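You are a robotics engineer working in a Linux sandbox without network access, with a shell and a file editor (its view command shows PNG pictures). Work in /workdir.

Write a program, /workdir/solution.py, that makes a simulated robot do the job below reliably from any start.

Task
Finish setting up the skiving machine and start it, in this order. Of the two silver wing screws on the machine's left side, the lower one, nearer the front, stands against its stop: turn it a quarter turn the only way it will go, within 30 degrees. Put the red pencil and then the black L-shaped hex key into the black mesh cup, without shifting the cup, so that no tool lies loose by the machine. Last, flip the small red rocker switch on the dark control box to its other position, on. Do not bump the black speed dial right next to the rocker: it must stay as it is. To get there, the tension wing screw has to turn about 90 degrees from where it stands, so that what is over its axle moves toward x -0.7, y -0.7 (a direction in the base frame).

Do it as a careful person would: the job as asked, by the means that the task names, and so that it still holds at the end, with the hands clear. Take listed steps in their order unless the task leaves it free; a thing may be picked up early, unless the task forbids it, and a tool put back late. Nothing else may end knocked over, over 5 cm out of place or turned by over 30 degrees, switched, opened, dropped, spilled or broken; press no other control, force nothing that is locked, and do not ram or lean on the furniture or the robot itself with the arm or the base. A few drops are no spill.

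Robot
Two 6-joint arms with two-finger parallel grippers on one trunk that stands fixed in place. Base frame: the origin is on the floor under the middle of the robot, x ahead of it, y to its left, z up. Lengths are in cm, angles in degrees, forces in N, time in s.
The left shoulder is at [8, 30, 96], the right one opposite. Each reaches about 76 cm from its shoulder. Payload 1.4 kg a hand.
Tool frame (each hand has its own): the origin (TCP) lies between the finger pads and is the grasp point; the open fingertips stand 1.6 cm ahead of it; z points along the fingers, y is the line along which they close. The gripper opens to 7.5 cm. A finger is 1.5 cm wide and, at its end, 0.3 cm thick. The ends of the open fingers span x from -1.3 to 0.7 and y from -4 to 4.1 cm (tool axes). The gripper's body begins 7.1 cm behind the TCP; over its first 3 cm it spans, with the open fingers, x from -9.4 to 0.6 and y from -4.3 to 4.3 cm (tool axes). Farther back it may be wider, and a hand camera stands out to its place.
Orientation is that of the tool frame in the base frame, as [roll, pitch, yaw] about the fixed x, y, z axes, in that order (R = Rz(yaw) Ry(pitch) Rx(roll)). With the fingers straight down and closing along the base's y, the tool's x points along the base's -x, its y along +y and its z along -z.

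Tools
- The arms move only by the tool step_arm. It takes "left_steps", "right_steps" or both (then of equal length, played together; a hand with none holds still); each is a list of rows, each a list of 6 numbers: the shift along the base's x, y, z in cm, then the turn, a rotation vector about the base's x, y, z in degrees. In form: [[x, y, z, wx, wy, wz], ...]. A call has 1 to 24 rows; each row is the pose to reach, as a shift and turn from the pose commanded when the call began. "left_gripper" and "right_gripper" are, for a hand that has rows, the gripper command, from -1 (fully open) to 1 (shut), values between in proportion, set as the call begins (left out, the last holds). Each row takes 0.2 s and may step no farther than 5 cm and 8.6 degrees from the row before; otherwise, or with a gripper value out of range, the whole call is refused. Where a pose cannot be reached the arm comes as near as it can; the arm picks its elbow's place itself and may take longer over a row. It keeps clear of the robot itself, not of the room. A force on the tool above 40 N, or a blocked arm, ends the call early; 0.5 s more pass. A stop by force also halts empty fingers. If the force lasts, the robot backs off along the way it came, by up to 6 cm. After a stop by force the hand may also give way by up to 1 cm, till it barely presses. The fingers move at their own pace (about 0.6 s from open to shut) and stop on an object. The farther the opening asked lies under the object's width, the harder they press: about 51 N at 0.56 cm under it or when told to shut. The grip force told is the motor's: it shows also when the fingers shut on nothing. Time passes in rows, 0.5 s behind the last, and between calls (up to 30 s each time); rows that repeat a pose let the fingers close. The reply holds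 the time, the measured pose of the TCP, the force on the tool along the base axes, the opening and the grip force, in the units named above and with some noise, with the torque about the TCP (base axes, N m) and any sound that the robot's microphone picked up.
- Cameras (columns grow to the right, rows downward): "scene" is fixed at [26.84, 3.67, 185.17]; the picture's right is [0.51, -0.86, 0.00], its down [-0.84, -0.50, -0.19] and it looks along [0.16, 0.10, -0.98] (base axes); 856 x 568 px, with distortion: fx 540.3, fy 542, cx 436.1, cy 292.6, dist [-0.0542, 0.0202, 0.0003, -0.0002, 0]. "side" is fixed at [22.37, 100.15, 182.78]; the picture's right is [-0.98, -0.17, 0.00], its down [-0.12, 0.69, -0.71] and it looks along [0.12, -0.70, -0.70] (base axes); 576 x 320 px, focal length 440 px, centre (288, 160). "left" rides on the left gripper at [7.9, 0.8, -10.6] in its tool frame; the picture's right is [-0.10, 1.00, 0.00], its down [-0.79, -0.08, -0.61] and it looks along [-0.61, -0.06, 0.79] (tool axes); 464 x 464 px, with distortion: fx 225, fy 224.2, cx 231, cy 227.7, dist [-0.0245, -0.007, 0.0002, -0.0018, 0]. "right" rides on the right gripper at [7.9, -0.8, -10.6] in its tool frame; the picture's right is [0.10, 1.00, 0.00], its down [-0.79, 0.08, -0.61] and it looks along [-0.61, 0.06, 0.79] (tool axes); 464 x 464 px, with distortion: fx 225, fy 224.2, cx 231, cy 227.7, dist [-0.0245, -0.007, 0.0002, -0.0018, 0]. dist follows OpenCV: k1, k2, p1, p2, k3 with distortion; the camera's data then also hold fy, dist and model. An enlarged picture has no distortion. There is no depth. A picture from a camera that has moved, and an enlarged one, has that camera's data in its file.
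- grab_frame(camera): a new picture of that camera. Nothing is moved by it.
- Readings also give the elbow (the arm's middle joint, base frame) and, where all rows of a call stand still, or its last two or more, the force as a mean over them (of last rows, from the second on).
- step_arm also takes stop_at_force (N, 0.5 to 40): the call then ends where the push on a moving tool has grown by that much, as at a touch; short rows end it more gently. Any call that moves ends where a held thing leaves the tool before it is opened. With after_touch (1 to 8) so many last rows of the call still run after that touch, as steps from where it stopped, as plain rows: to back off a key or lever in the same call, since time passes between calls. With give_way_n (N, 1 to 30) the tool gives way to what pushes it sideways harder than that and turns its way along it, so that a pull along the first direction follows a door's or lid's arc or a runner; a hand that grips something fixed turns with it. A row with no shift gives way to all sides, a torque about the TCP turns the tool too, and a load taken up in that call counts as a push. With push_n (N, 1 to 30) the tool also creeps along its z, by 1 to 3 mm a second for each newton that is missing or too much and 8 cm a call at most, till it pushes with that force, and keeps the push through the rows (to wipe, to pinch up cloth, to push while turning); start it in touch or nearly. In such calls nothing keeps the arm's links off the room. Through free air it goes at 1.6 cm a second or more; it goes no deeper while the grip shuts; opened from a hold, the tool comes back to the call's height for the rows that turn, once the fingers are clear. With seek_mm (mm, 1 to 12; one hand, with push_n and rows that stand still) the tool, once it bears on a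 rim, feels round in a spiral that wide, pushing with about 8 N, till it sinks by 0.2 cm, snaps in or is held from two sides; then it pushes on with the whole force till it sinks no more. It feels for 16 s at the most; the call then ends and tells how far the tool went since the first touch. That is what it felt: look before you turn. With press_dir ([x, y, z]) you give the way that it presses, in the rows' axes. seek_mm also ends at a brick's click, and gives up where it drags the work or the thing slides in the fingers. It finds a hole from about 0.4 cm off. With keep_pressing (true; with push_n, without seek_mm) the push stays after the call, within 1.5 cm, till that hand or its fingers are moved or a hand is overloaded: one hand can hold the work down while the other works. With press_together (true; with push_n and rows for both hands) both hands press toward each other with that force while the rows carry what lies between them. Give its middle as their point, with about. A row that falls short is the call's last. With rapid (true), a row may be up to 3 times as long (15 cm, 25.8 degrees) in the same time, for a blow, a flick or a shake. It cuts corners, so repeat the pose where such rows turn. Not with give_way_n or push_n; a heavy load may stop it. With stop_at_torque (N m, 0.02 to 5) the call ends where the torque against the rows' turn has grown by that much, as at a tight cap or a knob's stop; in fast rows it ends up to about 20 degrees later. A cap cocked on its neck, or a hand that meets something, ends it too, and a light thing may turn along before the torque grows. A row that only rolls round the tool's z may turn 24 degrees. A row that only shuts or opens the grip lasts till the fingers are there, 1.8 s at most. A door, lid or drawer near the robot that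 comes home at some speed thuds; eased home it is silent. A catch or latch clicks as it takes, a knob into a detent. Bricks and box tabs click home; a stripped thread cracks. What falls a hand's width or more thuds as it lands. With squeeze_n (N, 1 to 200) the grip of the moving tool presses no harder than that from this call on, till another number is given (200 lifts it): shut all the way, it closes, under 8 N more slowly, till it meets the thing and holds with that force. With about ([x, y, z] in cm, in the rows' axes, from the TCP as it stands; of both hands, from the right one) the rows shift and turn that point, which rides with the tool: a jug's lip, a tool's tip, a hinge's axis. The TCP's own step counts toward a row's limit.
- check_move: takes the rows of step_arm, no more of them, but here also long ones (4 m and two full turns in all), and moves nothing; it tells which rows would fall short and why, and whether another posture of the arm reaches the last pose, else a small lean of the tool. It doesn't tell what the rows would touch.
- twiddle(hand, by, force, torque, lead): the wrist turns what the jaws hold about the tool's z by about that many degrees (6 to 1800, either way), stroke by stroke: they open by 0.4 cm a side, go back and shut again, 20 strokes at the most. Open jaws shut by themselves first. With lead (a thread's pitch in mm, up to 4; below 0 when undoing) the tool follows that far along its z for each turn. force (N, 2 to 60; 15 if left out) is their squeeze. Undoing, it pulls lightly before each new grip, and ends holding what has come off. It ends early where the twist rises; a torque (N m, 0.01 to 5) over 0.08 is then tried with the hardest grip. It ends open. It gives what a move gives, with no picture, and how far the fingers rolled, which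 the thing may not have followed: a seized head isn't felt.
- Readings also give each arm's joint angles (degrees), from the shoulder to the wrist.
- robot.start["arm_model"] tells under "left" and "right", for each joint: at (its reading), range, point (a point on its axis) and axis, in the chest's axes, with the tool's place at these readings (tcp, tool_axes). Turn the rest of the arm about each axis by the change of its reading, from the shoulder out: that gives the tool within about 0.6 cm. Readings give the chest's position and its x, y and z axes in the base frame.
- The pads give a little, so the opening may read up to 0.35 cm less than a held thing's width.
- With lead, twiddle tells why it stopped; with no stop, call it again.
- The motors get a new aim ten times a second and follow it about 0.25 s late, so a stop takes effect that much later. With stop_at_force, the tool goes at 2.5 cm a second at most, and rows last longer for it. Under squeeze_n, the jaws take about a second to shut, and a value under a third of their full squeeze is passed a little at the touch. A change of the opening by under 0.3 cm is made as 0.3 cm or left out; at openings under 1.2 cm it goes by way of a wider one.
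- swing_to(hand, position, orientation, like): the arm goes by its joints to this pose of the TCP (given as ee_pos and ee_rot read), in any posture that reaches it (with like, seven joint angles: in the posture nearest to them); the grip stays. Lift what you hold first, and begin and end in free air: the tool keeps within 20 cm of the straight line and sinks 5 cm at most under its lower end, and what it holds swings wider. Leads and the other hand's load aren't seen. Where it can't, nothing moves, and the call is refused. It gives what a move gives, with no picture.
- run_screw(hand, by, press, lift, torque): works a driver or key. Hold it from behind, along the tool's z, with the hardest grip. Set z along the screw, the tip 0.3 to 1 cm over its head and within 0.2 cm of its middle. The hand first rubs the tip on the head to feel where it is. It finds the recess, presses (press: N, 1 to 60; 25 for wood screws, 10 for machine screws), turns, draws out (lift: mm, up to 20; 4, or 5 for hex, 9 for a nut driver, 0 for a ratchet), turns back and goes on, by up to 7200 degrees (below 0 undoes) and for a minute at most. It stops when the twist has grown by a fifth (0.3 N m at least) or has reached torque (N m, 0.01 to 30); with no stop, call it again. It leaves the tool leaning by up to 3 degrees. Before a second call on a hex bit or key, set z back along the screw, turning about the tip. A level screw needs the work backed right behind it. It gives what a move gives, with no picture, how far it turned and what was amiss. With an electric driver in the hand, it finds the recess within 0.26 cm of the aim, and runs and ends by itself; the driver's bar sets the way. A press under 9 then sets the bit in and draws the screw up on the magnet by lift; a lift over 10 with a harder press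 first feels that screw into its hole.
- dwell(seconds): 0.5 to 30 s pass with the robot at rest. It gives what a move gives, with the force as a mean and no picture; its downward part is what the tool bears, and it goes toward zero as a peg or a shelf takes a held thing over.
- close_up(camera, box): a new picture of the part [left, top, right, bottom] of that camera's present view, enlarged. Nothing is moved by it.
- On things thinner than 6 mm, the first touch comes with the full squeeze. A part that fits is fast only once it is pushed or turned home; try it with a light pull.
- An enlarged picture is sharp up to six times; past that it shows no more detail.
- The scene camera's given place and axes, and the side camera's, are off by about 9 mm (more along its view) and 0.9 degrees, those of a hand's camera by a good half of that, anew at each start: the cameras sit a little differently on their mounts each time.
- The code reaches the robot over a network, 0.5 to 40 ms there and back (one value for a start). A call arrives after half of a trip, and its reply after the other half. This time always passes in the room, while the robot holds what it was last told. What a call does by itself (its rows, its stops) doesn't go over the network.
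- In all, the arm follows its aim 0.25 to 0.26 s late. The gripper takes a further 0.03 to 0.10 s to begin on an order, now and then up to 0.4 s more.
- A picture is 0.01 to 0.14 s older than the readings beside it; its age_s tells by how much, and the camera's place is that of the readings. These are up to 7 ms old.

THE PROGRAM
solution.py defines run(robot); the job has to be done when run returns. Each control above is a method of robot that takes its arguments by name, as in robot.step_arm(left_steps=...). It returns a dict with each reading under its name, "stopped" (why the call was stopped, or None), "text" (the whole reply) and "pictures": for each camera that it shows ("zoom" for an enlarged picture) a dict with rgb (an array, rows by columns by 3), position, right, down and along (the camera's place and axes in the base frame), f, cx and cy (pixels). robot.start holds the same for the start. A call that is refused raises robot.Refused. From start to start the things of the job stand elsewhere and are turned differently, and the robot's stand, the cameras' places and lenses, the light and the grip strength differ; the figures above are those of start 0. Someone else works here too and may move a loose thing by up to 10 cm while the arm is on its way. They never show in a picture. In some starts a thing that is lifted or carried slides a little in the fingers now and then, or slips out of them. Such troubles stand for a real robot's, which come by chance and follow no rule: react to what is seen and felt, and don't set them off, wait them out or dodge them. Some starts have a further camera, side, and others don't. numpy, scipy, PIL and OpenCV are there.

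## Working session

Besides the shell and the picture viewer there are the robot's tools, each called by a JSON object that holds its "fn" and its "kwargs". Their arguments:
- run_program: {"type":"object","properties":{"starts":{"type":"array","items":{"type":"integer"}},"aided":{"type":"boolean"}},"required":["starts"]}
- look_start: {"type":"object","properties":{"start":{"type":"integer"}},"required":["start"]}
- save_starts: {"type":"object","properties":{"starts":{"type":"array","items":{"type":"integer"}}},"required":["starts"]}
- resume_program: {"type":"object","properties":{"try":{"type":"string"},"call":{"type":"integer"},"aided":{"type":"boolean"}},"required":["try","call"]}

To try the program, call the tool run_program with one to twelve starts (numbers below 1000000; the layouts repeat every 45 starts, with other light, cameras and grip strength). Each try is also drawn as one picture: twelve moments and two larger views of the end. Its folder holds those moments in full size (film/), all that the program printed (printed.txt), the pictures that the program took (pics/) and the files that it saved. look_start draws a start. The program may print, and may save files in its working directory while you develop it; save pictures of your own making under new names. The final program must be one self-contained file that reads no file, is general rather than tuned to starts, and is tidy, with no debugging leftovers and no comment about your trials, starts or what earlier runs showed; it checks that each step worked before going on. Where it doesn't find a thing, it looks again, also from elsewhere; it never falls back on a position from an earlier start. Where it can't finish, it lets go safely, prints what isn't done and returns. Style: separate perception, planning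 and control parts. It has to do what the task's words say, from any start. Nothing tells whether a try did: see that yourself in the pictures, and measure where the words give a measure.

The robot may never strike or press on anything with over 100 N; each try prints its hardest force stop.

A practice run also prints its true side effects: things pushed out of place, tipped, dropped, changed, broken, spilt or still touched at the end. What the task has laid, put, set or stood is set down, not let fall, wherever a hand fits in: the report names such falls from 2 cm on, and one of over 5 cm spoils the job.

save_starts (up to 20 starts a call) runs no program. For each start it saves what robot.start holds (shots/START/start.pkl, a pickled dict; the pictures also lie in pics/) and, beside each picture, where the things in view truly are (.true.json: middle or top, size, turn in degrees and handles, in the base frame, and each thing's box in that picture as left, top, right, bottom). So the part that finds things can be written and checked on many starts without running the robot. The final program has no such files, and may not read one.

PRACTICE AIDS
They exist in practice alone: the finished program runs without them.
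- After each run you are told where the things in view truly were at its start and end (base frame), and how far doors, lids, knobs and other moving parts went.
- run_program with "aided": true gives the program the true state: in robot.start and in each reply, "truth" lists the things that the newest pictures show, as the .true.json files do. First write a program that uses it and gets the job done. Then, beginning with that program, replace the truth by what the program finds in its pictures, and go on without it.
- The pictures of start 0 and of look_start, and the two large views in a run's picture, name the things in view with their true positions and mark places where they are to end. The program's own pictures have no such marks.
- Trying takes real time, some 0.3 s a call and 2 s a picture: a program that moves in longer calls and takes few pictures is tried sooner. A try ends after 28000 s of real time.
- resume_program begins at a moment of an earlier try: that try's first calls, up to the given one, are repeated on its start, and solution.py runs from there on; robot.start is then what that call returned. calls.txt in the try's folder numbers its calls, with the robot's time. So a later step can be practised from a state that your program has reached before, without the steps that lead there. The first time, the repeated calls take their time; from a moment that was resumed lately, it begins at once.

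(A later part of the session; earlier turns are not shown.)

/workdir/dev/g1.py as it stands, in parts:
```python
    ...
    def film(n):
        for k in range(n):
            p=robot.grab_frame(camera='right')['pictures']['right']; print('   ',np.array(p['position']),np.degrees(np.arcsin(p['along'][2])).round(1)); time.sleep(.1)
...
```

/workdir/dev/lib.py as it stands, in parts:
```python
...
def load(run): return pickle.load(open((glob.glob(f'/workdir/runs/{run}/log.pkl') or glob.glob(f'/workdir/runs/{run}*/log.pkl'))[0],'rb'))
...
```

View /workdir/runs/045_start42/film.png

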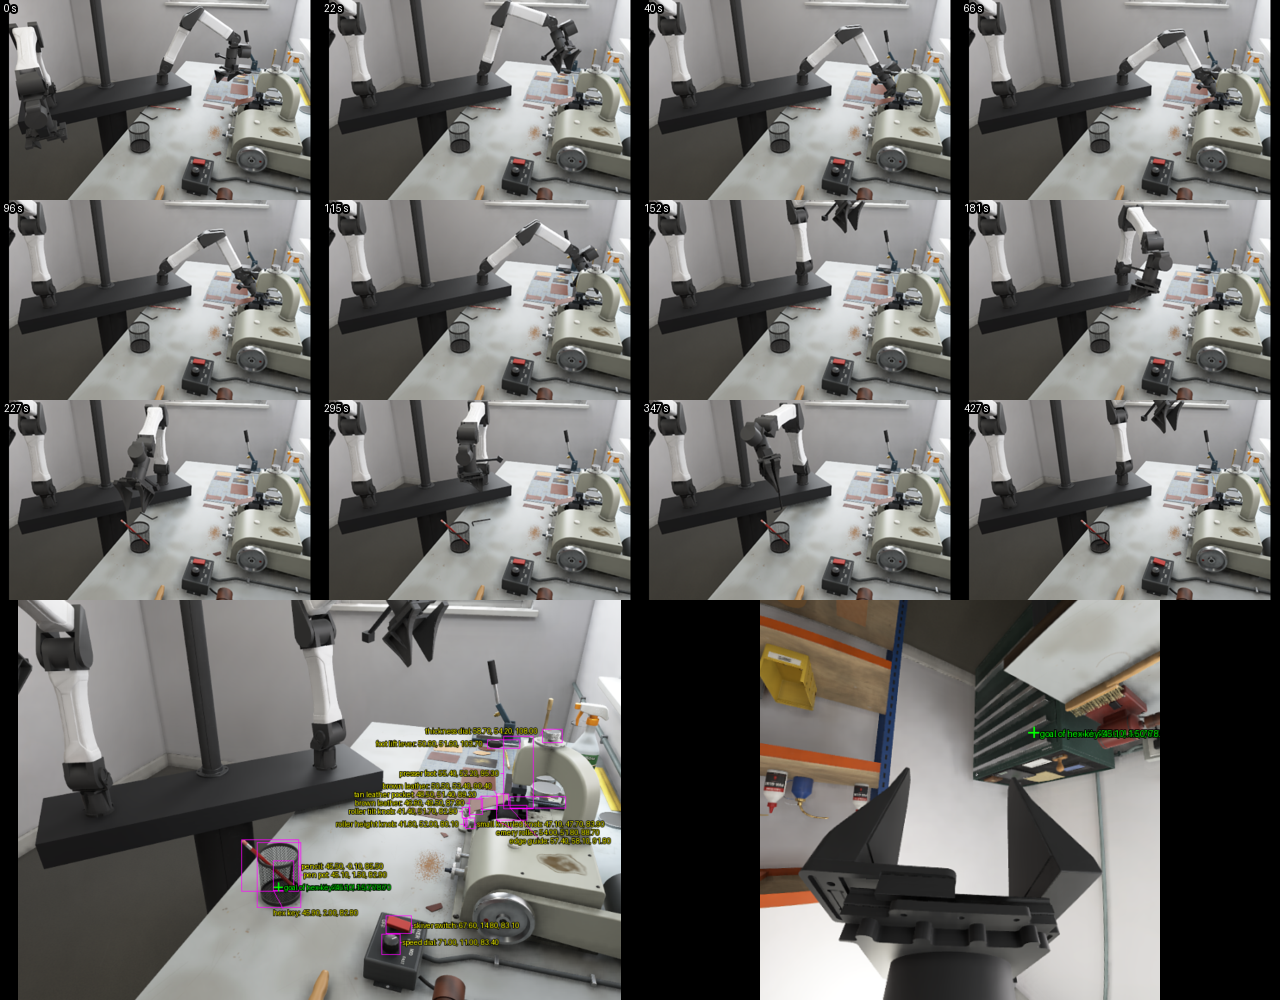

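{"fn": "run_program", "kwargs": {"starts": [12]}}

```text
start 12: the simulator could not run this start; take another
```

```bash
cd /workdir && cat runs/045_start42/pics/026_zoom.json; echo; python3 - <<'E'
import cv2,numpy as np,json
d='runs/045_start42/pics/'
rows=[]
for names in (('024','026'),('073','075')):
    ims=[]
    for n in names:
        im=cv2.imread(d+n+'_zoom.png'); j=json.load(open(d+n+'_zoom.json'))
        r,dn=np.array(j['right']),np.array(j['down'])
        up=np.array([r[2],dn[2]]); ang=np.degrees(np.arctan2(up[0],-up[1]))
        im=cv2.warpAffine(im,cv2.getRotationMatrix2D((232,232),ang,1),(464,464))
        cv2.putText(im,n,(5,25),0,0.8,(0,255,255),2); ims.append(im)
        print(n,np.round(j['along'],2),round(ang,1))
    rows.append(np.hstack(ims))
cv2.imwrite('v/screw42.png',np.vstack(rows))
E
```

```text
{"position": [36.82, 74.6, 88.57], "right": [0.6792, 0.6742, 0.2903], "down": [-0.2457, -0.1637, 0.9554], "along": [0.6916, -0.7202, 0.0544], "f": 1521.8, "cx": 213.5, "cy": 911.1, "age_s": 0.048}
024 [ 0.69 -0.72  0.05] 163.1
026 [ 0.69 -0.72  0.05] 163.1
073 [ 0.69 -0.72  0.04] 158.6
075 [ 0.69 -0.72  0.04] 158.6
```

View /workdir/v/screw42.png

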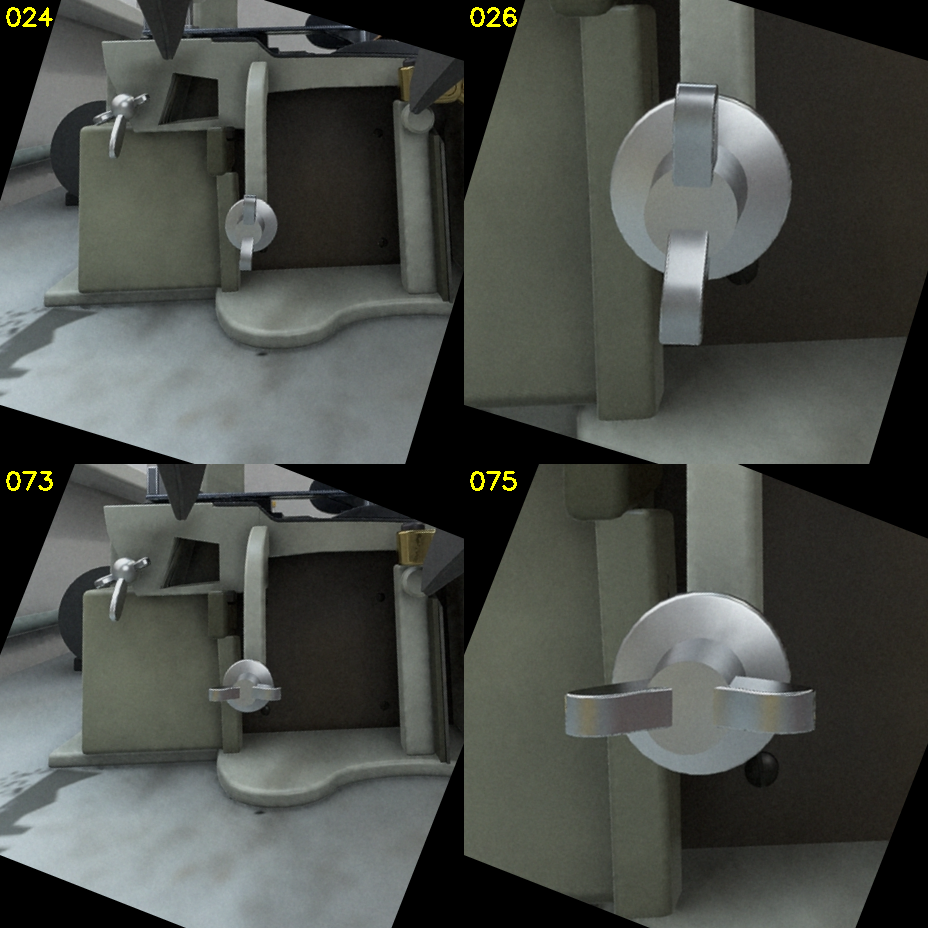

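{"fn": "run_program", "kwargs": {"starts": [1201,2417,3650,4838,5976,7013,8154]}}

```text
start 1201: the program ran to its end; ended at 414 s after 224 calls; force stops 0; side effects: none; picture: runs/047_start1201/film.png
truly, at the start (base frame, cm): tension wing screw middle [50.5, 63.9, 83.3], turned to -180.0 degrees (shut -180.0, open 180.0); pencil middle [21.8, 30.0, 78.4], turned 141.0 degrees; pen pot middle [53.8, 11.7, 82.9], turned 33.0 degrees; hex key middle [20.9, 19.2, 78.2], turned 112.0 degrees; skiver switch middle [67.5, 14.8, 83.1], turned to 9.0 degrees (shut 9.0, open -9.0); speed dial middle [71.0, 11.0, 83.4], turned to -45.0 degrees (shut -45.0, open 45.0); brown leather middle [24.2, 57.0, 78.4], turned to -0.0 degrees (shut 0.0, open 80.0); brown leather middle [26.6, 60.3, 78.4], turned to -0.0 degrees (shut 0.0, open 80.0); tan leather pocket middle [22.3, 54.8, 78.4], turned -41.0 degrees; brown leather middle [20.3, 52.5, 78.4], turned to -0.0 degrees (shut 0.0, open 80.0); chestnut leather pocket middle [29.0, 62.2, 78.4], turned -52.0 degrees; brown leather middle [31.3, 64.1, 78.4], turned to -0.0 degrees (shut 0.0, open 80.0); tan back panel middle [20.0, 75.9, 78.4], turned -43.0 degrees; gridded work mat middle [14.8, 76.4, 78.1], turned -45.0 degrees; brown leather middle [34.6, 66.5, 78.4], turned to 0.0 degrees (shut 0.0, open 80.0); chestnut trial strip middle [30.8, 48.4, 78.1], turned -49.0 degrees
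truly, at the end (base frame, cm): tension wing screw middle [50.5, 63.9, 83.3], turned to -94.2 degrees (shut -180.0, open 180.0); pencil middle [54.5, 10.0, 85.5], turned 77.0 degrees; pen pot middle [53.8, 11.7, 82.9], turned 33.0 degrees; hex key middle [54.1, 11.8, 82.4], turned 152.0 degrees; skiver switch middle [67.6, 14.8, 83.1], turned to -9.0 degrees (shut 9.0, open -9.0); speed dial middle [71.0, 11.0, 83.4], turned to -45.0 degrees (shut -45.0, open 45.0); foot lift lever middle [50.6, 51.6, 103.7], turned to -0.0 degrees (shut 0.0, open 60.0); thickness dial middle [58.7, 54.2, 108.0], turned to 0.0 degrees (shut -60.0, open 120.0); presser foot middle [55.4, 52.2, 95.3], slid to 0.06 (shut 0.0, open 0.8); brown leather middle [46.6, 49.5, 87.9], turned to 0.6 degrees (shut 0.0, open 80.0); tan leather pocket middle [48.5, 51.4, 89.2], turned -45.0 degrees; brown leather middle [50.5, 53.4, 90.4], turned to -0.5 degrees (shut 0.0, open 80.0); small knurled knob middle [47.1, 47.7, 83.9], turned to 0.0 degrees (shut -180.0, open 180.0); emery roller middle [54.0, 51.8, 88.7], turned to 1424.1 degrees (shut 0.0, open 360.0); roller tilt knob middle [41.4, 51.7, 82.9], turned to 0.0 degrees (shut -180.0, open 180.0); edge guide middle [57.4, 58.1, 91.8], slid to 0.0 (shut 0.0, open 0.5)
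truly, parts that move: tension wing screw turns from -180 (shut) to 180 (open) degrees: -180 at the start, -180 to -94.2 on the way, -94.2 at the end; skiver switch turns from 9 (shut) to -9 (open) degrees: 9 at the start, -9 to 9 on the way, -9 at the end; speed dial turns from -45 (shut) to 45 (open) degrees: -45 at the start, -45 to -45 on the way, -45 at the end; brown leather turns from 0 (shut) to 80 (open) degrees: -0 at the start, -0 to -0 on the way, -0 at the end; brown leather turns from 0 (shut) to 80 (open) degrees: -0 at the start, -0 to -0 on the way, -0 at the end; brown leather turns from 0 (shut) to 80 (open) degrees: -0 at the start, -0 to -0 on the way, -0 at the end; brown leather turns from 0 (shut) to 80 (open) degrees: -0 at the start, -0 to -0 on the way, -0 at the end; brown leather turns from 0 (shut) to 80 (open) degrees: 0 at the start, 0 to 0 on the way, 0 at the end
All done.

start 2417: the program ran to its end; ended at 525 s after 292 calls; force stops 0; side effects: none; picture: runs/047_start2417/film.png
truly, at the start (base frame, cm): tension wing screw middle [57.5, 56.9, 83.3], turned to -180.0 degrees (shut -180.0, open 180.0); pencil middle [25.9, 26.2, 78.4], turned 117.0 degrees; pen pot middle [45.0, 12.6, 82.9], turned -173.0 degrees; hex key middle [26.6, 10.5, 78.2], turned -3.0 degrees; skiver switch middle [74.6, 7.7, 83.1], turned to 9.0 degrees (shut 9.0, open -9.0); speed dial middle [78.1, 4.0, 83.4], turned to -45.0 degrees (shut -45.0, open 45.0); gridded work mat middle [21.9, 69.3, 78.1], turned -45.0 degrees; tan back panel middle [27.1, 68.8, 78.4], turned -43.0 degrees; brown leather middle [33.6, 53.3, 78.4], turned to -0.0 degrees (shut 0.0, open 80.0); brown leather middle [31.3, 50.0, 78.4],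 turned to -0.0 degrees (shut 0.0, open 80.0); chestnut leather pocket middle [36.1, 55.2, 78.4], turned -52.0 degrees; tan leather pocket middle [29.3, 47.7, 78.4], turned -41.0 degrees; brown leather middle [38.4, 57.0, 78.4], turned to -0.0 degrees (shut 0.0, open 80.0); brown leather middle [27.3, 45.4, 78.4], turned to -0.0 degrees (shut 0.0, open 80.0); chestnut lining panel middle [8.5, 70.0, 78.4], turned -50.0 degrees; black leather strap middle [34.3, 74.6, 78.4], turned 43.0 degrees
truly, at the end (base frame, cm): tension wing screw middle [57.5, 56.9, 83.3], turned to -94.2 degrees (shut -180.0, open 180.0); pencil middle [46.7, 13.5, 85.6], turned -118.0 degrees; pen pot middle [45.0, 12.7, 82.9], turned -173.0 degrees; hex key middle [45.3, 14.1, 82.9], turned 164.0 degrees; skiver switch middle [74.6, 7.7, 83.1], turned to -9.0 degrees (shut 9.0, open -9.0); speed dial middle [78.1, 4.0, 83.4], turned to -45.0 degrees (shut -45.0, open 45.0); foot lift lever middle [57.7, 44.5, 103.7], turned to -0.0 degrees (shut 0.0, open 60.0); thickness dial middle [65.8, 47.1, 108.0], turned to 0.0 degrees (shut -60.0, open 120.0); brown leather middle [53.6, 42.4, 87.9], turned to 0.6 degrees (shut 0.0, open 80.0); tan leather pocket middle [55.6, 44.4, 89.2], turned -45.0 degrees; presser foot middle [62.5, 45.1, 95.3], slid to 0.06 (shut 0.0, open 0.8); brown leather middle [57.5, 46.3, 90.4], turned to -0.5 degrees (shut 0.0, open 80.0); roller tilt knob middle [48.5, 44.7, 82.9], turned to 0.0 degrees (shut -180.0, open 180.0); small knurled knob middle [54.2, 40.6, 83.9], turned to 0.0 degrees (shut -180.0, open 180.0); chestnut trial strip middle [37.8, 41.4, 78.1], turned -49.0 degrees; brown leather middle [27.3, 45.4, 78.4], turned to -0.0 degrees (shut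 0.0, open 80.0)
truly, parts that move: tension wing screw turns from -180 (shut) to 180 (open) degrees: -180 at the start, -180 to -94.2 on the way, -94.2 at the end; skiver switch turns from 9 (shut) to -9 (open) degrees: 9 at the start, -9 to 9 on the way, -9 at the end; speed dial turns from -45 (shut) to 45 (open) degrees: -45 at the start, -45 to -45 on the way, -45 at the end; brown leather turns from 0 (shut) to 80 (open) degrees: -0 at the start, -0 to -0 on the way, -0 at the end; brown leather turns from 0 (shut) to 80 (open) degrees: -0 at the start, -0 to -0 on the way, -0 at the end; brown leather turns from 0 (shut) to 80 (open) degrees: -0 at the start, -0 to -0 on the way, -0 at the end; brown leather turns from 0 (shut) to 80 (open) degrees: -0 at the start, -0 to -0 on the way, -0 at the end; foot lift lever turns from 0 (shut) to 60 (open) degrees: -0 at the start, -0 to -0 on the way, -0 at the end
All done.

start 3650: the program ran to its end; ended at 560 s after 279 calls; force stops 0; side effects: none; picture: runs/047_start3650/film.png
truly, at the start (base frame, cm): tension wing screw middle [57.5, 56.9, 83.3], turned to -180.0 degrees (shut -180.0, open 180.0); pencil middle [22.3, 21.8, 78.4], turned -151.0 degrees; pen pot middle [48.5, -0.4, 82.9], turned 120.0 degrees; hex key middle [32.0, 5.3, 78.2], turned -141.0 degrees; skiver switch middle [74.6, 7.7, 83.1], turned to 9.0 degrees (shut 9.0, open -9.0); speed dial middle [78.1, 4.0, 83.4], turned to -45.0 degrees (shut -45.0, open 45.0); tan back panel middle [27.1, 68.8, 78.4], turned -43.0 degrees; brown leather middle [33.6, 53.3, 78.4], turned to -0.0 degrees (shut 0.0, open 80.0); gridded work mat middle [21.9, 69.3, 78.1], turned -45.0 degrees; brown leather middle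 [31.3, 50.0, 78.4], turned to -0.0 degrees (shut 0.0, open 80.0); chestnut leather pocket middle [36.1, 55.2, 78.4], turned -52.0 degrees; tan leather pocket middle [29.3, 47.7, 78.4], turned -41.0 degrees; brown leather middle [38.4, 57.0, 78.4], turned to -0.0 degrees (shut 0.0, open 80.0); brown leather middle [27.3, 45.4, 78.4], turned to -0.0 degrees (shut 0.0, open 80.0); brown leather middle [41.7, 59.4, 78.4], turned to 0.0 degrees (shut 0.0, open 80.0); black leather middle [38.0, 70.6, 78.4], turned to 0.0 degrees (shut 0.0, open 80.0)
truly, at the end (base frame, cm): tension wing screw middle [57.5, 56.9, 83.3], turned to -94.3 degrees (shut -180.0, open 180.0); pencil middle [48.8, -2.1, 85.5], turned 77.0 degrees; pen pot middle [48.5, -0.4, 82.9], turned 120.0 degrees; hex key middle [48.6, 0.0, 82.1], turned 148.0 degrees; skiver switch middle [74.6, 7.7, 83.1], turned to -9.0 degrees (shut 9.0, open -9.0); speed dial middle [78.1, 4.0, 83.4], turned to -45.0 degrees (shut -45.0, open 45.0); foot lift lever middle [57.7, 44.5, 103.7], turned to -0.0 degrees (shut 0.0, open 60.0); thickness dial middle [65.8, 47.1, 108.0], turned to 0.0 degrees (shut -60.0, open 120.0); brown leather middle [53.6, 42.4, 87.9], turned to 0.6 degrees (shut 0.0, open 80.0); tan leather pocket middle [55.6, 44.4, 89.2], turned -45.0 degrees; presser foot middle [62.5, 45.1, 95.3], slid to 0.06 (shut 0.0, open 0.8); brown leather middle [57.5, 46.3, 90.4], turned to -0.5 degrees (shut 0.0, open 80.0); roller tilt knob middle [48.5, 44.7, 82.9], turned to 0.0 degrees (shut -180.0, open 180.0); small knurled knob middle [54.2, 40.6, 83.9], turned to 0.0 degrees (shut -180.0, open 180.0); emery roller middle [61.0, 44.8, 88.7], turned to 1280.8 degrees (shut 0.0, open 360.0); chestnut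 trial strip middle [37.8, 41.4, 78.1], turned -49.0 degrees
truly, parts that move: tension wing screw turns from -180 (shut) to 180 (open) degrees: -180 at the start, -180 to -94.3 on the way, -94.3 at the end; skiver switch turns from 9 (shut) to -9 (open) degrees: 9 at the start, -9 to 9 on the way, -9 at the end; speed dial turns from -45 (shut) to 45 (open) degrees: -45 at the start, -45 to -45 on the way, -45 at the end; brown leather turns from 0 (shut) to 80 (open) degrees: -0 at the start, -0 to -0 on the way, -0 at the end; brown leather turns from 0 (shut) to 80 (open) degrees: -0 at the start, -0 to -0 on the way, -0 at the end; brown leather turns from 0 (shut) to 80 (open) degrees: -0 at the start, -0 to -0 on the way, -0 at the end; brown leather turns from 0 (shut) to 80 (open) degrees: -0 at the start, -0 to -0 on the way, -0 at the end; brown leather turns from 0 (shut) to 80 (open) degrees: 0 at the start, 0 to 0 on the way, 0 at the end
All done.

start 4838: the program ran to its end; ended at 490 s after 260 calls; force stops 0; side effects: none; picture: runs/047_start4838/film.png
truly, at the start (base frame, cm): tension wing screw middle [75.9, 9.5, 83.3], turned to -180.0 degrees (shut -180.0, open 180.0); pencil middle [39.7, -5.8, 78.4], turned 38.0 degrees; pen pot middle [35.1, -19.9, 82.9], turned -60.0 degrees; hex key middle [19.8, -12.4, 78.2], turned -91.0 degrees; skiver switch middle [53.2, -37.3, 83.1], turned to 9.0 degrees (shut 9.0, open -9.0); speed dial middle [53.0, -42.4, 83.4], turned to -45.0 degrees (shut -45.0, open 45.0); brown leather middle [46.4, 22.8, 78.4], turned to -0.0 degrees (shut 0.0, open 80.0); tan leather pocket middle [49.5, 23.0, 78.4], turned -86.0 degrees; chestnut leather offcut middle [50.7,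 -25.0, 78.1], turned -140.0 degrees; brown leather middle [52.5, 23.2, 78.4], turned to -0.0 degrees (shut 0.0, open 80.0); brown leather middle [56.5, 23.9, 78.4], turned to -0.0 degrees (shut 0.0, open 80.0); chestnut leather pocket middle [59.5, 23.5, 78.4], turned -97.0 degrees; chestnut trial strip middle [51.0, 12.5, 78.1], turned -94.0 degrees; brown leather middle [62.5, 23.1, 78.4], turned to -0.0 degrees (shut 0.0, open 80.0); gridded work mat middle [59.5, 43.5, 78.1], turned -90.0 degrees; spindle feed knob middle [60.8, -15.5, 80.8], turned to 0.0 degrees (shut -180.0, open 180.0)
truly, at the end (base frame, cm): tension wing screw middle [75.9, 9.5, 83.3], turned to -100.1 degrees (shut -180.0, open 180.0); pencil middle [36.0, -18.4, 85.6], turned 79.0 degrees; pen pot middle [35.1, -19.8, 82.9], turned -60.0 degrees; hex key middle [35.2, -20.2, 82.1], turned 153.0 degrees; skiver switch middle [53.2, -37.3, 83.1], turned to -9.0 degrees (shut 9.0, open -9.0); speed dial middle [53.0, -42.4, 83.4], turned to -45.0 degrees (shut -45.0, open 45.0)
truly, parts that move: tension wing screw turns from -180 (shut) to 180 (open) degrees: -180 at the start, -180 to -100.1 on the way, -100.1 at the end; skiver switch turns from 9 (shut) to -9 (open) degrees: 9 at the start, -9 to 9 on the way, -9 at the end; speed dial turns from -45 (shut) to 45 (open) degrees: -45 at the start, -45 to -45 on the way, -45 at the end; brown leather turns from 0 (shut) to 80 (open) degrees: -0 at the start, -0 to -0 on the way, -0 at the end; brown leather turns from 0 (shut) to 80 (open) degrees: -0 at the start, -0 to -0 on the way, -0 at the end; brown leather turns from 0 (shut) to 80 (open) degrees: -0 at the start, -0 to -0 on the way, -0 at the end; brown leather turns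 from 0 (shut) to 80 (open) degrees: -0 at the start, -0 to -0 on the way, -0 at the end; spindle feed knob turns from -180 (shut) to 180 (open) degrees: 0 at the start, 0 to 0 on the way, 0 at the end
All done.

start 5976: the program ran to its end; ended at 472 s after 243 calls; force stops 0; side effects: none; picture: runs/047_start5976/film.png
truly, at the start (base frame, cm): tension wing screw middle [75.9, 14.5, 83.3], turned to -180.0 degrees (shut -180.0, open 180.0); pencil middle [35.0, 10.8, 78.4], turned 121.0 degrees; pen pot middle [42.3, -17.8, 82.9], turned -100.0 degrees; hex key middle [24.5, 3.8, 78.2], turned -75.0 degrees; skiver switch middle [53.2, -32.3, 83.1], turned to 9.0 degrees (shut 9.0, open -9.0); speed dial middle [53.0, -37.4, 83.4], turned to -45.0 degrees (shut -45.0, open 45.0); brown leather middle [46.4, 27.8, 78.4], turned to -0.0 degrees (shut 0.0, open 80.0); tan leather pocket middle [49.5, 28.0, 78.4], turned -86.0 degrees; brown leather middle [52.5, 28.2, 78.4], turned to -0.0 degrees (shut 0.0, open 80.0); brown leather middle [56.5, 28.9, 78.4], turned to -0.0 degrees (shut 0.0, open 80.0); chestnut trial strip middle [51.0, 17.5, 78.1], turned -94.0 degrees; chestnut leather pocket middle [59.5, 28.5, 78.4], turned -97.0 degrees; chestnut leather offcut middle [59.1, -20.0, 78.1], turned -140.0 degrees; brown leather middle [62.5, 28.1, 78.4], turned to -0.0 degrees (shut 0.0, open 80.0); roller tilt knob middle [60.9, 12.3, 82.9], turned to 0.0 degrees (shut -180.0, open 180.0); brown leather middle [66.5, 27.5, 78.4], turned to 0.0 degrees (shut 0.0, open 80.0)
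truly, at the end (base frame, cm): tension wing screw middle [75.9, 14.5, 83.3], turned to -83.7 degrees (shut -180.0, open 180.0); pencil middle [41.8, -16.2, 85.5], turned -94.0 degrees; pen pot middle [42.3, -17.8, 82.9], turned -100.0 degrees; hex key middle [42.0, -17.8, 82.1], turned -50.0 degrees; skiver switch middle [53.2, -32.3, 83.1], turned to -9.0 degrees (shut 9.0, open -9.0); speed dial middle [53.0, -37.4, 83.4], turned to -45.0 degrees (shut -45.0, open 45.0)
truly, parts that move: tension wing screw turns from -180 (shut) to 180 (open) degrees: -180 at the start, -180 to -83.7 on the way, -83.7 at the end; skiver switch turns from 9 (shut) to -9 (open) degrees: 9 at the start, -9 to 9 on the way, -9 at the end; speed dial turns from -45 (shut) to 45 (open) degrees: -45 at the start, -45 to -45 on the way, -45 at the end; brown leather turns from 0 (shut) to 80 (open) degrees: -0 at the start, -0 to -0 on the way, -0 at the end; brown leather turns from 0 (shut) to 80 (open) degrees: -0 at the start, -0 to -0 on the way, -0 at the end; brown leather turns from 0 (shut) to 80 (open) degrees: -0 at the start, -0 to -0 on the way, -0 at the end; brown leather turns from 0 (shut) to 80 (open) degrees: -0 at the start, -0 to -0 on the way, -0 at the end; roller tilt knob turns from -180 (shut) to 180 (open) degrees: 0 at the start, 0 to 0 on the way, 0 at the end
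All done.

start 7013: the program ran to its end; ended at 541 s after 270 calls; force stops 0; side effects: none; picture: runs/047_start7013/film.png
truly, at the start (base frame, cm): tension wing screw middle [75.9, 14.5, 83.3], turned to -180.0 degrees (shut -180.0, open 180.0); pencil middle [33.8, 13.9, 78.4], turned -144.0 degrees; pen pot middle [36.1, -8.0, 82.9], turned 119.0 degrees; hex key middle [21.2, 1.5, 78.2], turned -90.0 degrees; skiver switch middle [53.2, -32.3, 83.1], turned to 9.0 degrees (shut 9.0, open -9.0); speed dial middle [53.0, -37.4, 83.4], turned to -45.0 degrees (shut -45.0, open 45.0); brown leather middle [46.4, 27.8, 78.4], turned to -0.0 degrees (shut 0.0, open 80.0); tan leather pocket middle [49.5, 28.0, 78.4], turned -86.0 degrees; chestnut leather offcut middle [46.4, -20.0, 78.1], turned -140.0 degrees; brown leather middle [52.5, 28.2, 78.4], turned to -0.0 degrees (shut 0.0, open 80.0); brown leather middle [56.5, 28.9, 78.4], turned to -0.0 degrees (shut 0.0, open 80.0); chestnut trial strip middle [51.0, 17.5, 78.1], turned -94.0 degrees; chestnut leather pocket middle [59.5, 28.5, 78.4], turned -97.0 degrees; brown leather middle [62.5, 28.1, 78.4], turned to -0.0 degrees (shut 0.0, open 80.0); tan leather offcut middle [44.9, 8.0, 78.1], turned -60.0 degrees; roller tilt knob middle [60.9, 12.3, 82.9], turned to 0.0 degrees (shut -180.0, open 180.0)
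truly, at the end (base frame, cm): tension wing screw middle [75.9, 14.5, 83.3], turned to -98.7 degrees (shut -180.0, open 180.0); pencil middle [35.9, -6.3, 85.6], turned 82.0 degrees; pen pot middle [36.1, -8.0, 82.9], turned 119.0 degrees; hex key middle [35.5, -8.1, 82.1], turned -41.0 degrees; skiver switch middle [53.2, -32.3, 83.1], turned to -9.0 degrees (shut 9.0, open -9.0); speed dial middle [53.0, -37.4, 83.4], turned to -45.0 degrees (shut -45.0, open 45.0); burnishing wheel middle [63.0, -50.8, 87.5], turned to 0.0 degrees (shut 0.0, open 360.0); brown leather middle [46.4, 27.8, 78.4], turned to 0.0 degrees (shut 0.0, open 80.0)
truly, parts that move: tension wing screw turns from -180 (shut) to 180 (open) degrees: -180 at the start, -180 to -98.7 on the way, -98.7 at the end; skiver switch turns from 9 (shut) to -9 (open) degrees: 9 at the start, -9 to 9 on the way, -9 at the end; speed dial turns from -45 (shut) to 45 (open) degrees: -45 at the start, -45 to -45 on the way, -45 at the end; brown leather turns from 0 (shut) to 80 (open) degrees: -0 at the start, -0 to -0 on the way, 0 at the end; brown leather turns from 0 (shut) to 80 (open) degrees: -0 at the start, -0 to -0 on the way, 0 at the end; brown leather turns from 0 (shut) to 80 (open) degrees: -0 at the start, -0 to -0 on the way, -0 at the end; brown leather turns from 0 (shut) to 80 (open) degrees: -0 at the start, -0 to -0 on the way, -0 at the end; roller tilt knob turns from -180 (shut) to 180 (open) degrees: 0 at the start, 0 to 0 on the way, 0 at the end
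All done.

start 8154: the program ran to its end; ended at 610 s after 315 calls; force stops 0; side effects: none; picture: runs/047_start8154/film.png
truly, at the start (base frame, cm): tension wing screw middle [75.9, 14.5, 83.3], turned to -180.0 degrees (shut -180.0, open 180.0); pencil middle [31.7, 13.0, 78.4], turned -48.0 degrees; pen pot middle [34.2, -27.9, 82.9], turned -61.0 degrees; hex key middle [21.6, -3.8, 78.2], turned -90.0 degrees; skiver switch middle [53.2, -32.3, 83.1], turned to 9.0 degrees (shut 9.0, open -9.0); speed dial middle [53.0, -37.4, 83.4], turned to -45.0 degrees (shut -45.0, open 45.0); brown leather middle [46.4, 27.8, 78.4], turned to -0.0 degrees (shut 0.0, open 80.0); tan leather pocket middle [49.5, 28.0, 78.4], turned -86.0 degrees; chestnut leather offcut middle [45.5, -20.0, 78.1], turned -140.0 degrees; brown leather middle [52.5, 28.2, 78.4], turned to -0.0 degrees (shut 0.0, open 80.0); brown leather middle [56.5, 28.9, 78.4], turned to -0.0 degrees (shut 0.0, open 80.0); chestnut trial strip middle [51.0, 17.5, 78.1], turned -94.0 degrees; chestnut leather pocket middle [59.5, 28.5, 78.4], turned -97.0 degrees; tan leather offcut middle [44.0, 8.0, 78.1], turned -60.0 degrees; brown leather middle [62.5, 28.1, 78.4], turned to -0.0 degrees (shut 0.0, open 80.0); roller tilt knob middle [60.9, 12.3, 82.9], turned to 0.0 degrees (shut -180.0, open 180.0)
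truly, at the end (base frame, cm): tension wing screw middle [75.9, 14.5, 83.3], turned to -80.4 degrees (shut -180.0, open 180.0); pencil middle [33.1, -28.9, 85.6], turned -128.0 degrees; pen pot middle [34.3, -27.9, 82.9], turned -60.0 degrees; hex key middle [35.2, -27.2, 83.0], turned -110.0 degrees; skiver switch middle [53.2, -32.3, 83.1], turned to -9.0 degrees (shut 9.0, open -9.0); speed dial middle [53.0, -37.4, 83.4], turned to -45.0 degrees (shut -45.0, open 45.0); burnishing wheel middle [63.0, -50.8, 87.5], turned to 0.0 degrees (shut 0.0, open 360.0)
truly, parts that move: tension wing screw turns from -180 (shut) to 180 (open) degrees: -180 at the start, -180 to -80.4 on the way, -80.4 at the end; skiver switch turns from 9 (shut) to -9 (open) degrees: 9 at the start, -9 to 9 on the way, -9 at the end; speed dial turns from -45 (shut) to 45 (open) degrees: -45 at the start, -45 to -45 on the way, -45 at the end; brown leather turns from 0 (shut) to 80 (open) degrees: -0 at the start, -0 to -0 on the way, -0 at the end; brown leather turns from 0 (shut) to 80 (open) degrees: -0 at the start, -0 to -0 on the way, -0 at the end; brown leather turns from 0 (shut) to 80 (open) degrees: -0 at the start, -0 to -0 on the way, 0 at the end; brown leather turns from 0 (shut) to 80 (open) degrees: -0 at the start, -0 to -0 on the way, 0 at the end; roller tilt knob turns from -180 (shut) to 180 (open) degrees: 0 at the start, 0 to 0 on the way, 0 at the end
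All done.
```

```bash
cd /workdir && sed -n 76,100p runs/045_start42/calls.txt | cut -c1-200; for d in runs/045_start* runs/047_start*; do echo "$d: $(cat $d/printed.txt) | calls with notes: $(grep -ciE 'stop|left the|thud|refus' $d/calls.txt) | swing_to: $(grep -c swing_to $d/calls.txt)"; cmp $d/solution.py solution.py; done; ls runs/045_start42/film
python3 - <<'E'
import cv2,glob,numpy as np
ims=[]
for d in sorted(glob.glob('runs/045_start*'))+sorted(glob.glob('runs/047_start*')):
    f=sorted(glob.glob(d+'/film/*'))
    im=cv2.imread(d+'/film.png')[400:600,960:1280]
    big=[x for x in f if 'end' not in x]
    im=cv2.imread(big[-1]); im=cv2.resize(im,(480,320),interpolation=cv2.INTER_AREA)
    cv2.putText(im,d.split('start')[1],(5,25),0,0.8,(0,255,255),2); ims.append(im)
cv2.imwrite('v/ends.png',np.vstack([np.hstack(ims[i:i+3]) for i in range(0,12,3)]))
E
```

```text
76 156.3 s step_arm
77 156.3 s close_up
78 156.6 s close_up
79 158.6 s step_arm
80 158.6 s close_up
81 162.3 s step_arm
82 162.3 s close_up
83 162.8 s close_up
84 164.9 s step_arm
85 164.9 s close_up
86 168.4 s step_arm
87 168.4 s close_up
88 168.7 s close_up
89 171.3 s step_arm
90 171.3 s close_up
91 175.0 s step_arm
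92 175.0 s close_up
93 180.6 s step_arm
94 183.1 s step_arm
95 183.1 s close_up
96 185.9 s step_arm
97 186.0 s close_up
98 187.4 s step_arm
99 189.7 s step_arm
100 191.4 s step_arm
runs/045_start40: All done. | calls with notes: 0 | swing_to: 4
runs/045_start41: All done. | calls with notes: 0 | swing_to: 4
runs/045_start42: All done. | calls with notes: 0 | swing_to: 6
runs/045_start43: All done. | calls with notes: 0 | swing_to: 5
runs/045_start44: All done. | calls with notes: 0 | swing_to: 4
runs/047_start1201: All done. | calls with notes: 0 | swing_to: 4
runs/047_start2417: All done. | calls with notes: 0 | swing_to: 8
runs/047_start3650: All done. | calls with notes: 0 | swing_to: 6
runs/047_start4838: All done. | calls with notes: 0 | swing_to: 6
runs/047_start5976: All done. | calls with notes: 0 | swing_to: 4
runs/047_start7013: All done. | calls with notes: 0 | swing_to: 6
runs/047_start8154: All done. | calls with notes: 0 | swing_to: 6
00_0s.png
01_22s.png
02_40s.png
03_66s.png
04_96s.png
05_115s.png
06_152s.png
07_181s.png
08_227s.png
09_295s.png
10_347s.png
11_427s.png
```

View /workdir/v/ends.png

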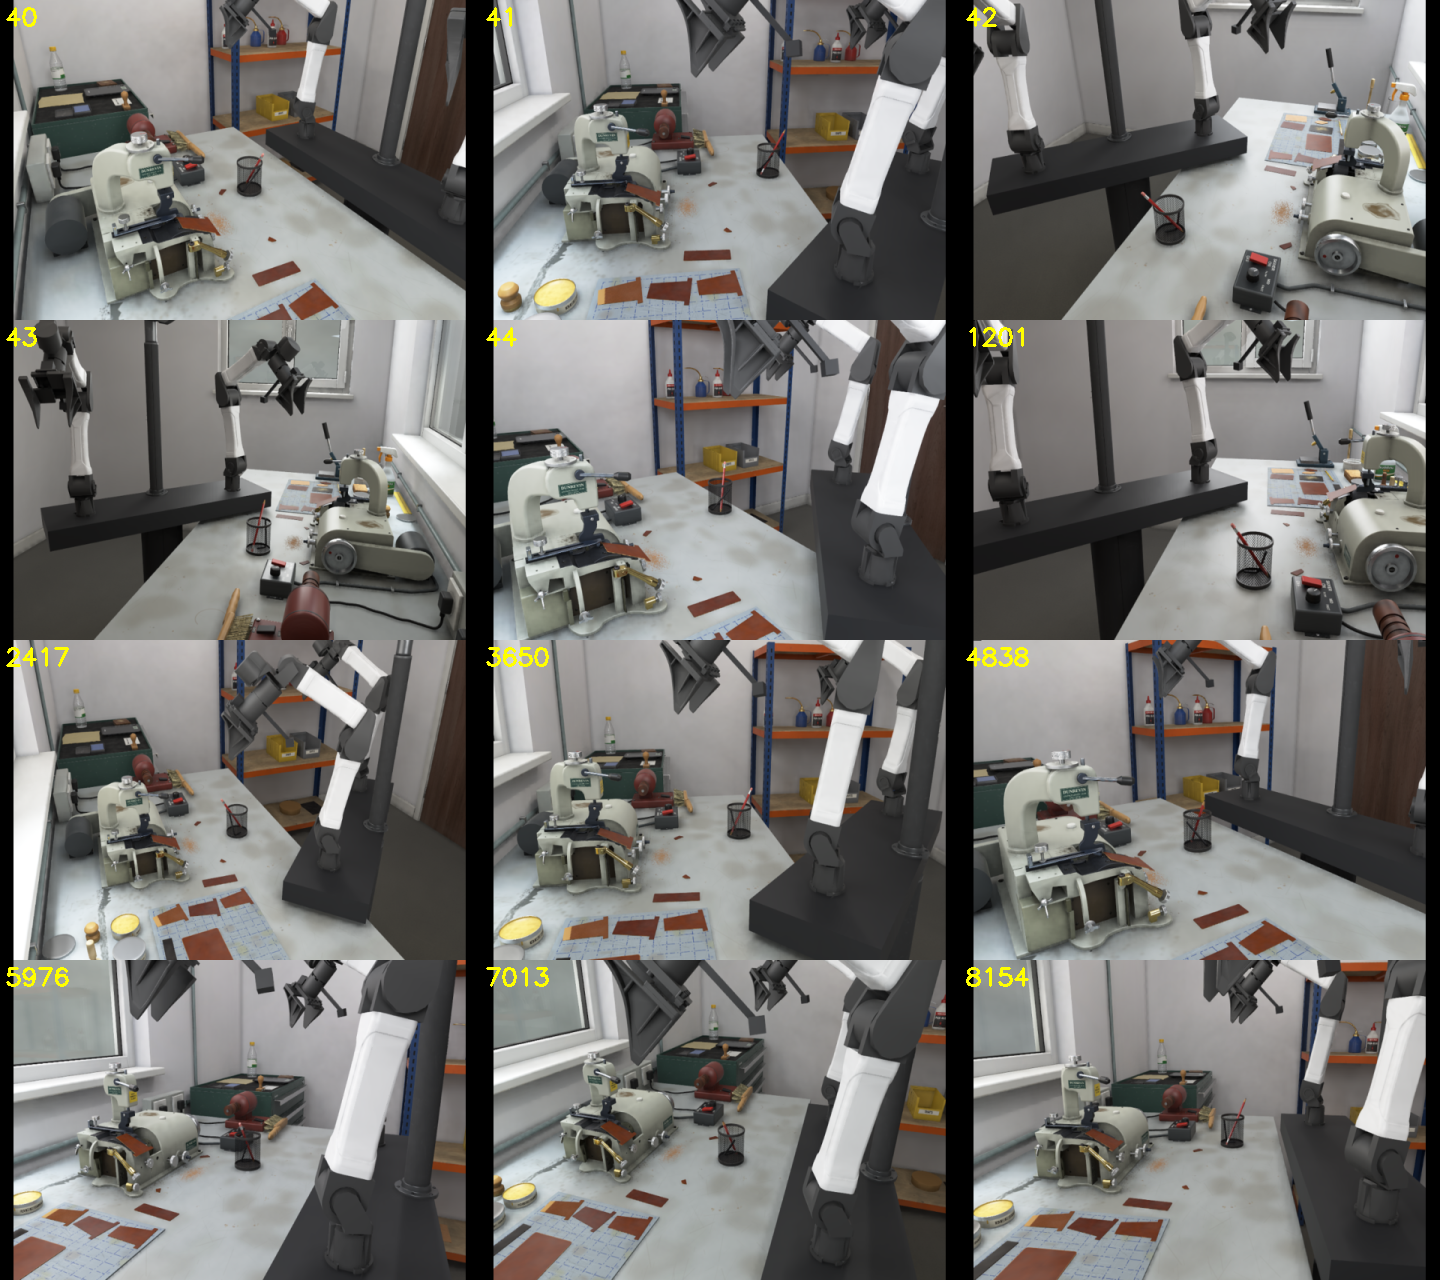

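```bash
cd /workdir && cat > dev/t70.py <<'E'
import cv2,glob,sys,numpy as np
rows=[]
for d in sys.argv[1:]:
    d=glob.glob(f'runs/04[57]_start{d}')[0]
    calls=[l.split() for l in open(d+'/calls.txt') if l[0].isdigit()]
    pics=sorted(glob.glob(d+'/pics/*_zoom.png'))
    cu=[i for i,c in enumerate(calls) if c[-1]=='close_up']
    assert len(cu)==len(pics),(len(cu),len(pics))
    sw=[i for i,c in enumerate(calls) if c[-1]=='swing_to'][2:]
    print(d)
    ims=[]
    for s in sw:
        print('  ',calls[s][0],calls[s][1],''.join({'close_up':'o','step_arm':'-','swing_to':'S'}[c[-1]] for c in calls[s-12:s+10]))
        k=max(j for j,i in enumerate(cu) if i<s)
        im=cv2.resize(cv2.imread(pics[k]),(240,240),interpolation=cv2.INTER_AREA)
        cv2.putText(im,d.split('start')[1]+' '+calls[cu[k]][1],(3,18),0,0.55,(0,255,255),2); ims.append(im)
    rows.append(np.hstack(ims+[np.zeros_like(ims[0])]*(6-len(ims))))
cv2.imwrite('v/picks.png',np.vstack(rows))
E
python3 dev/t70.py 42 43 2417 3650 4838 7013 8154; python3 dev/t70.py 40 41 44 1201 5976 && cp v/picks.png v/picks2.png && python3 dev/t70.py 42 43 2417 3650 4838 7013 8154 >/dev/null
```

```text
runs/045_start42
   106 199.3 -o-o---o--o-S--o--o-o-
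   158 274.6 oo-o-o---o-oS--------S
   167 297.9 o-oS--------S-o-o-oo--
   190 337.9 o--o-o---o-oS--o--o-o-
runs/045_start43
   119 217.2 --o-o---o--oS--o--o-o-
   176 303.8 o-o----o----S-ooo-o-o-
   203 343.5 o-o-o---o-o-S--o--o-o-
runs/047_start2417
   104 200.2 -o-o-o---o-oS--o--o-o-
   159 285.3 -o-o---o----S-o-o-o-oo
   187 329.4 o----o-o----S-o-o-oo-o
   209 366.2 o--o-o---o-oS--------S
   218 387.6 o-oS--------S-o-o-oo--
   241 425.7 o--o-o---o-oS---o--o-o
runs/047_start3650
   113 237.0 -o---o-o----S-o--o--o-
   131 276.5 --o-o---o-o-S--o---o-o
   199 400.9 -o---o-o----S-o---o--o
   226 459.6 ---o-o---o-oS--o--o-o-
runs/047_start4838
   124 249.5 -o-o----o-o-S-o-o-o-oo
   177 332.4 -o-oo---o--oS--------S
   186 352.9 --oS--------S-o--o-oo-
   209 390.0 o--o-o---o-oS--o--o-o-
runs/047_start7013
   121 261.9 ---o-o---o-oS-o--o-o-o
   181 367.5 --o-oo---o-oS--------S
   190 386.6 o-oS--------S-o--o-oo-
   213 429.6 o--o-o---o-oS--o--o-o-
runs/047_start8154
   146 315.6 --o-o----o-oS--o--o-o-
   226 444.5 --o-o----o-oS------S-o
   233 461.4 --o-oS------S-o-o-oo--
   258 501.3 --o-o----o-oS-o---o-o-
runs/045_start40
   122 254.6 --o-o----o-oS-o--o-o-o
   182 352.3 ---o-o---o-oS-o--o-o-o
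runs/045_start41
   131 269.7 ---o-o---o-oS-o--o-o-o
   193 374.5 --o-o----o-oS-o---o-o-
runs/045_start44
   108 212.2 o--o-o---o-oS--o--o-o-
   168 319.7 ---o-o---o-oS-o--o-o-o
runs/047_start1201
   112 219.2 --o-o---o-o-S---o--o-o
   172 319.6 --o-o---o-o-S---o--o-o
runs/047_start5976
   126 266.6 -o-o-----o-oS-o--o-o-o
   185 363.4 -o-o----o--oS-o--o-o-o
```

View /workdir/v/picks.png

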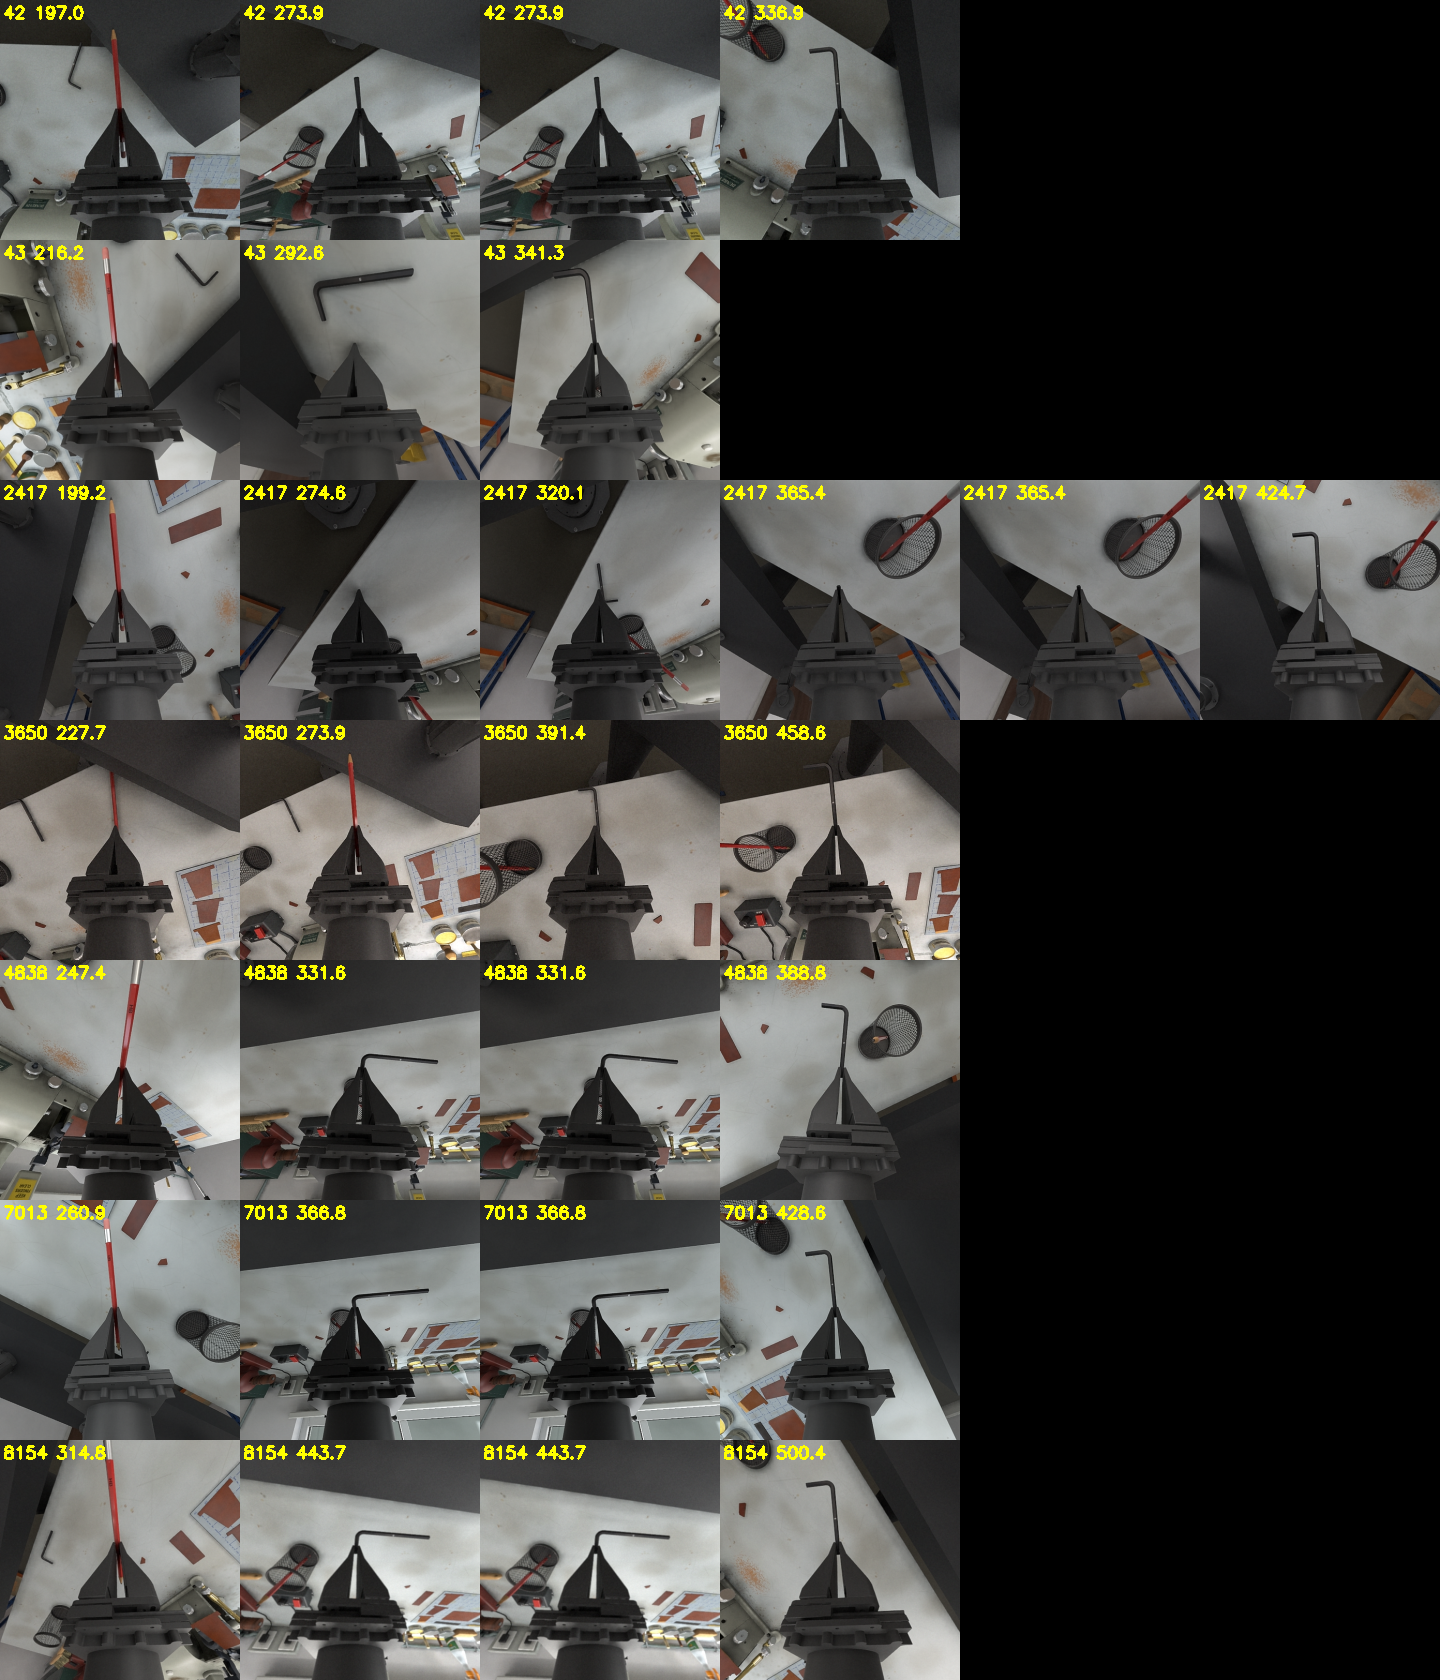

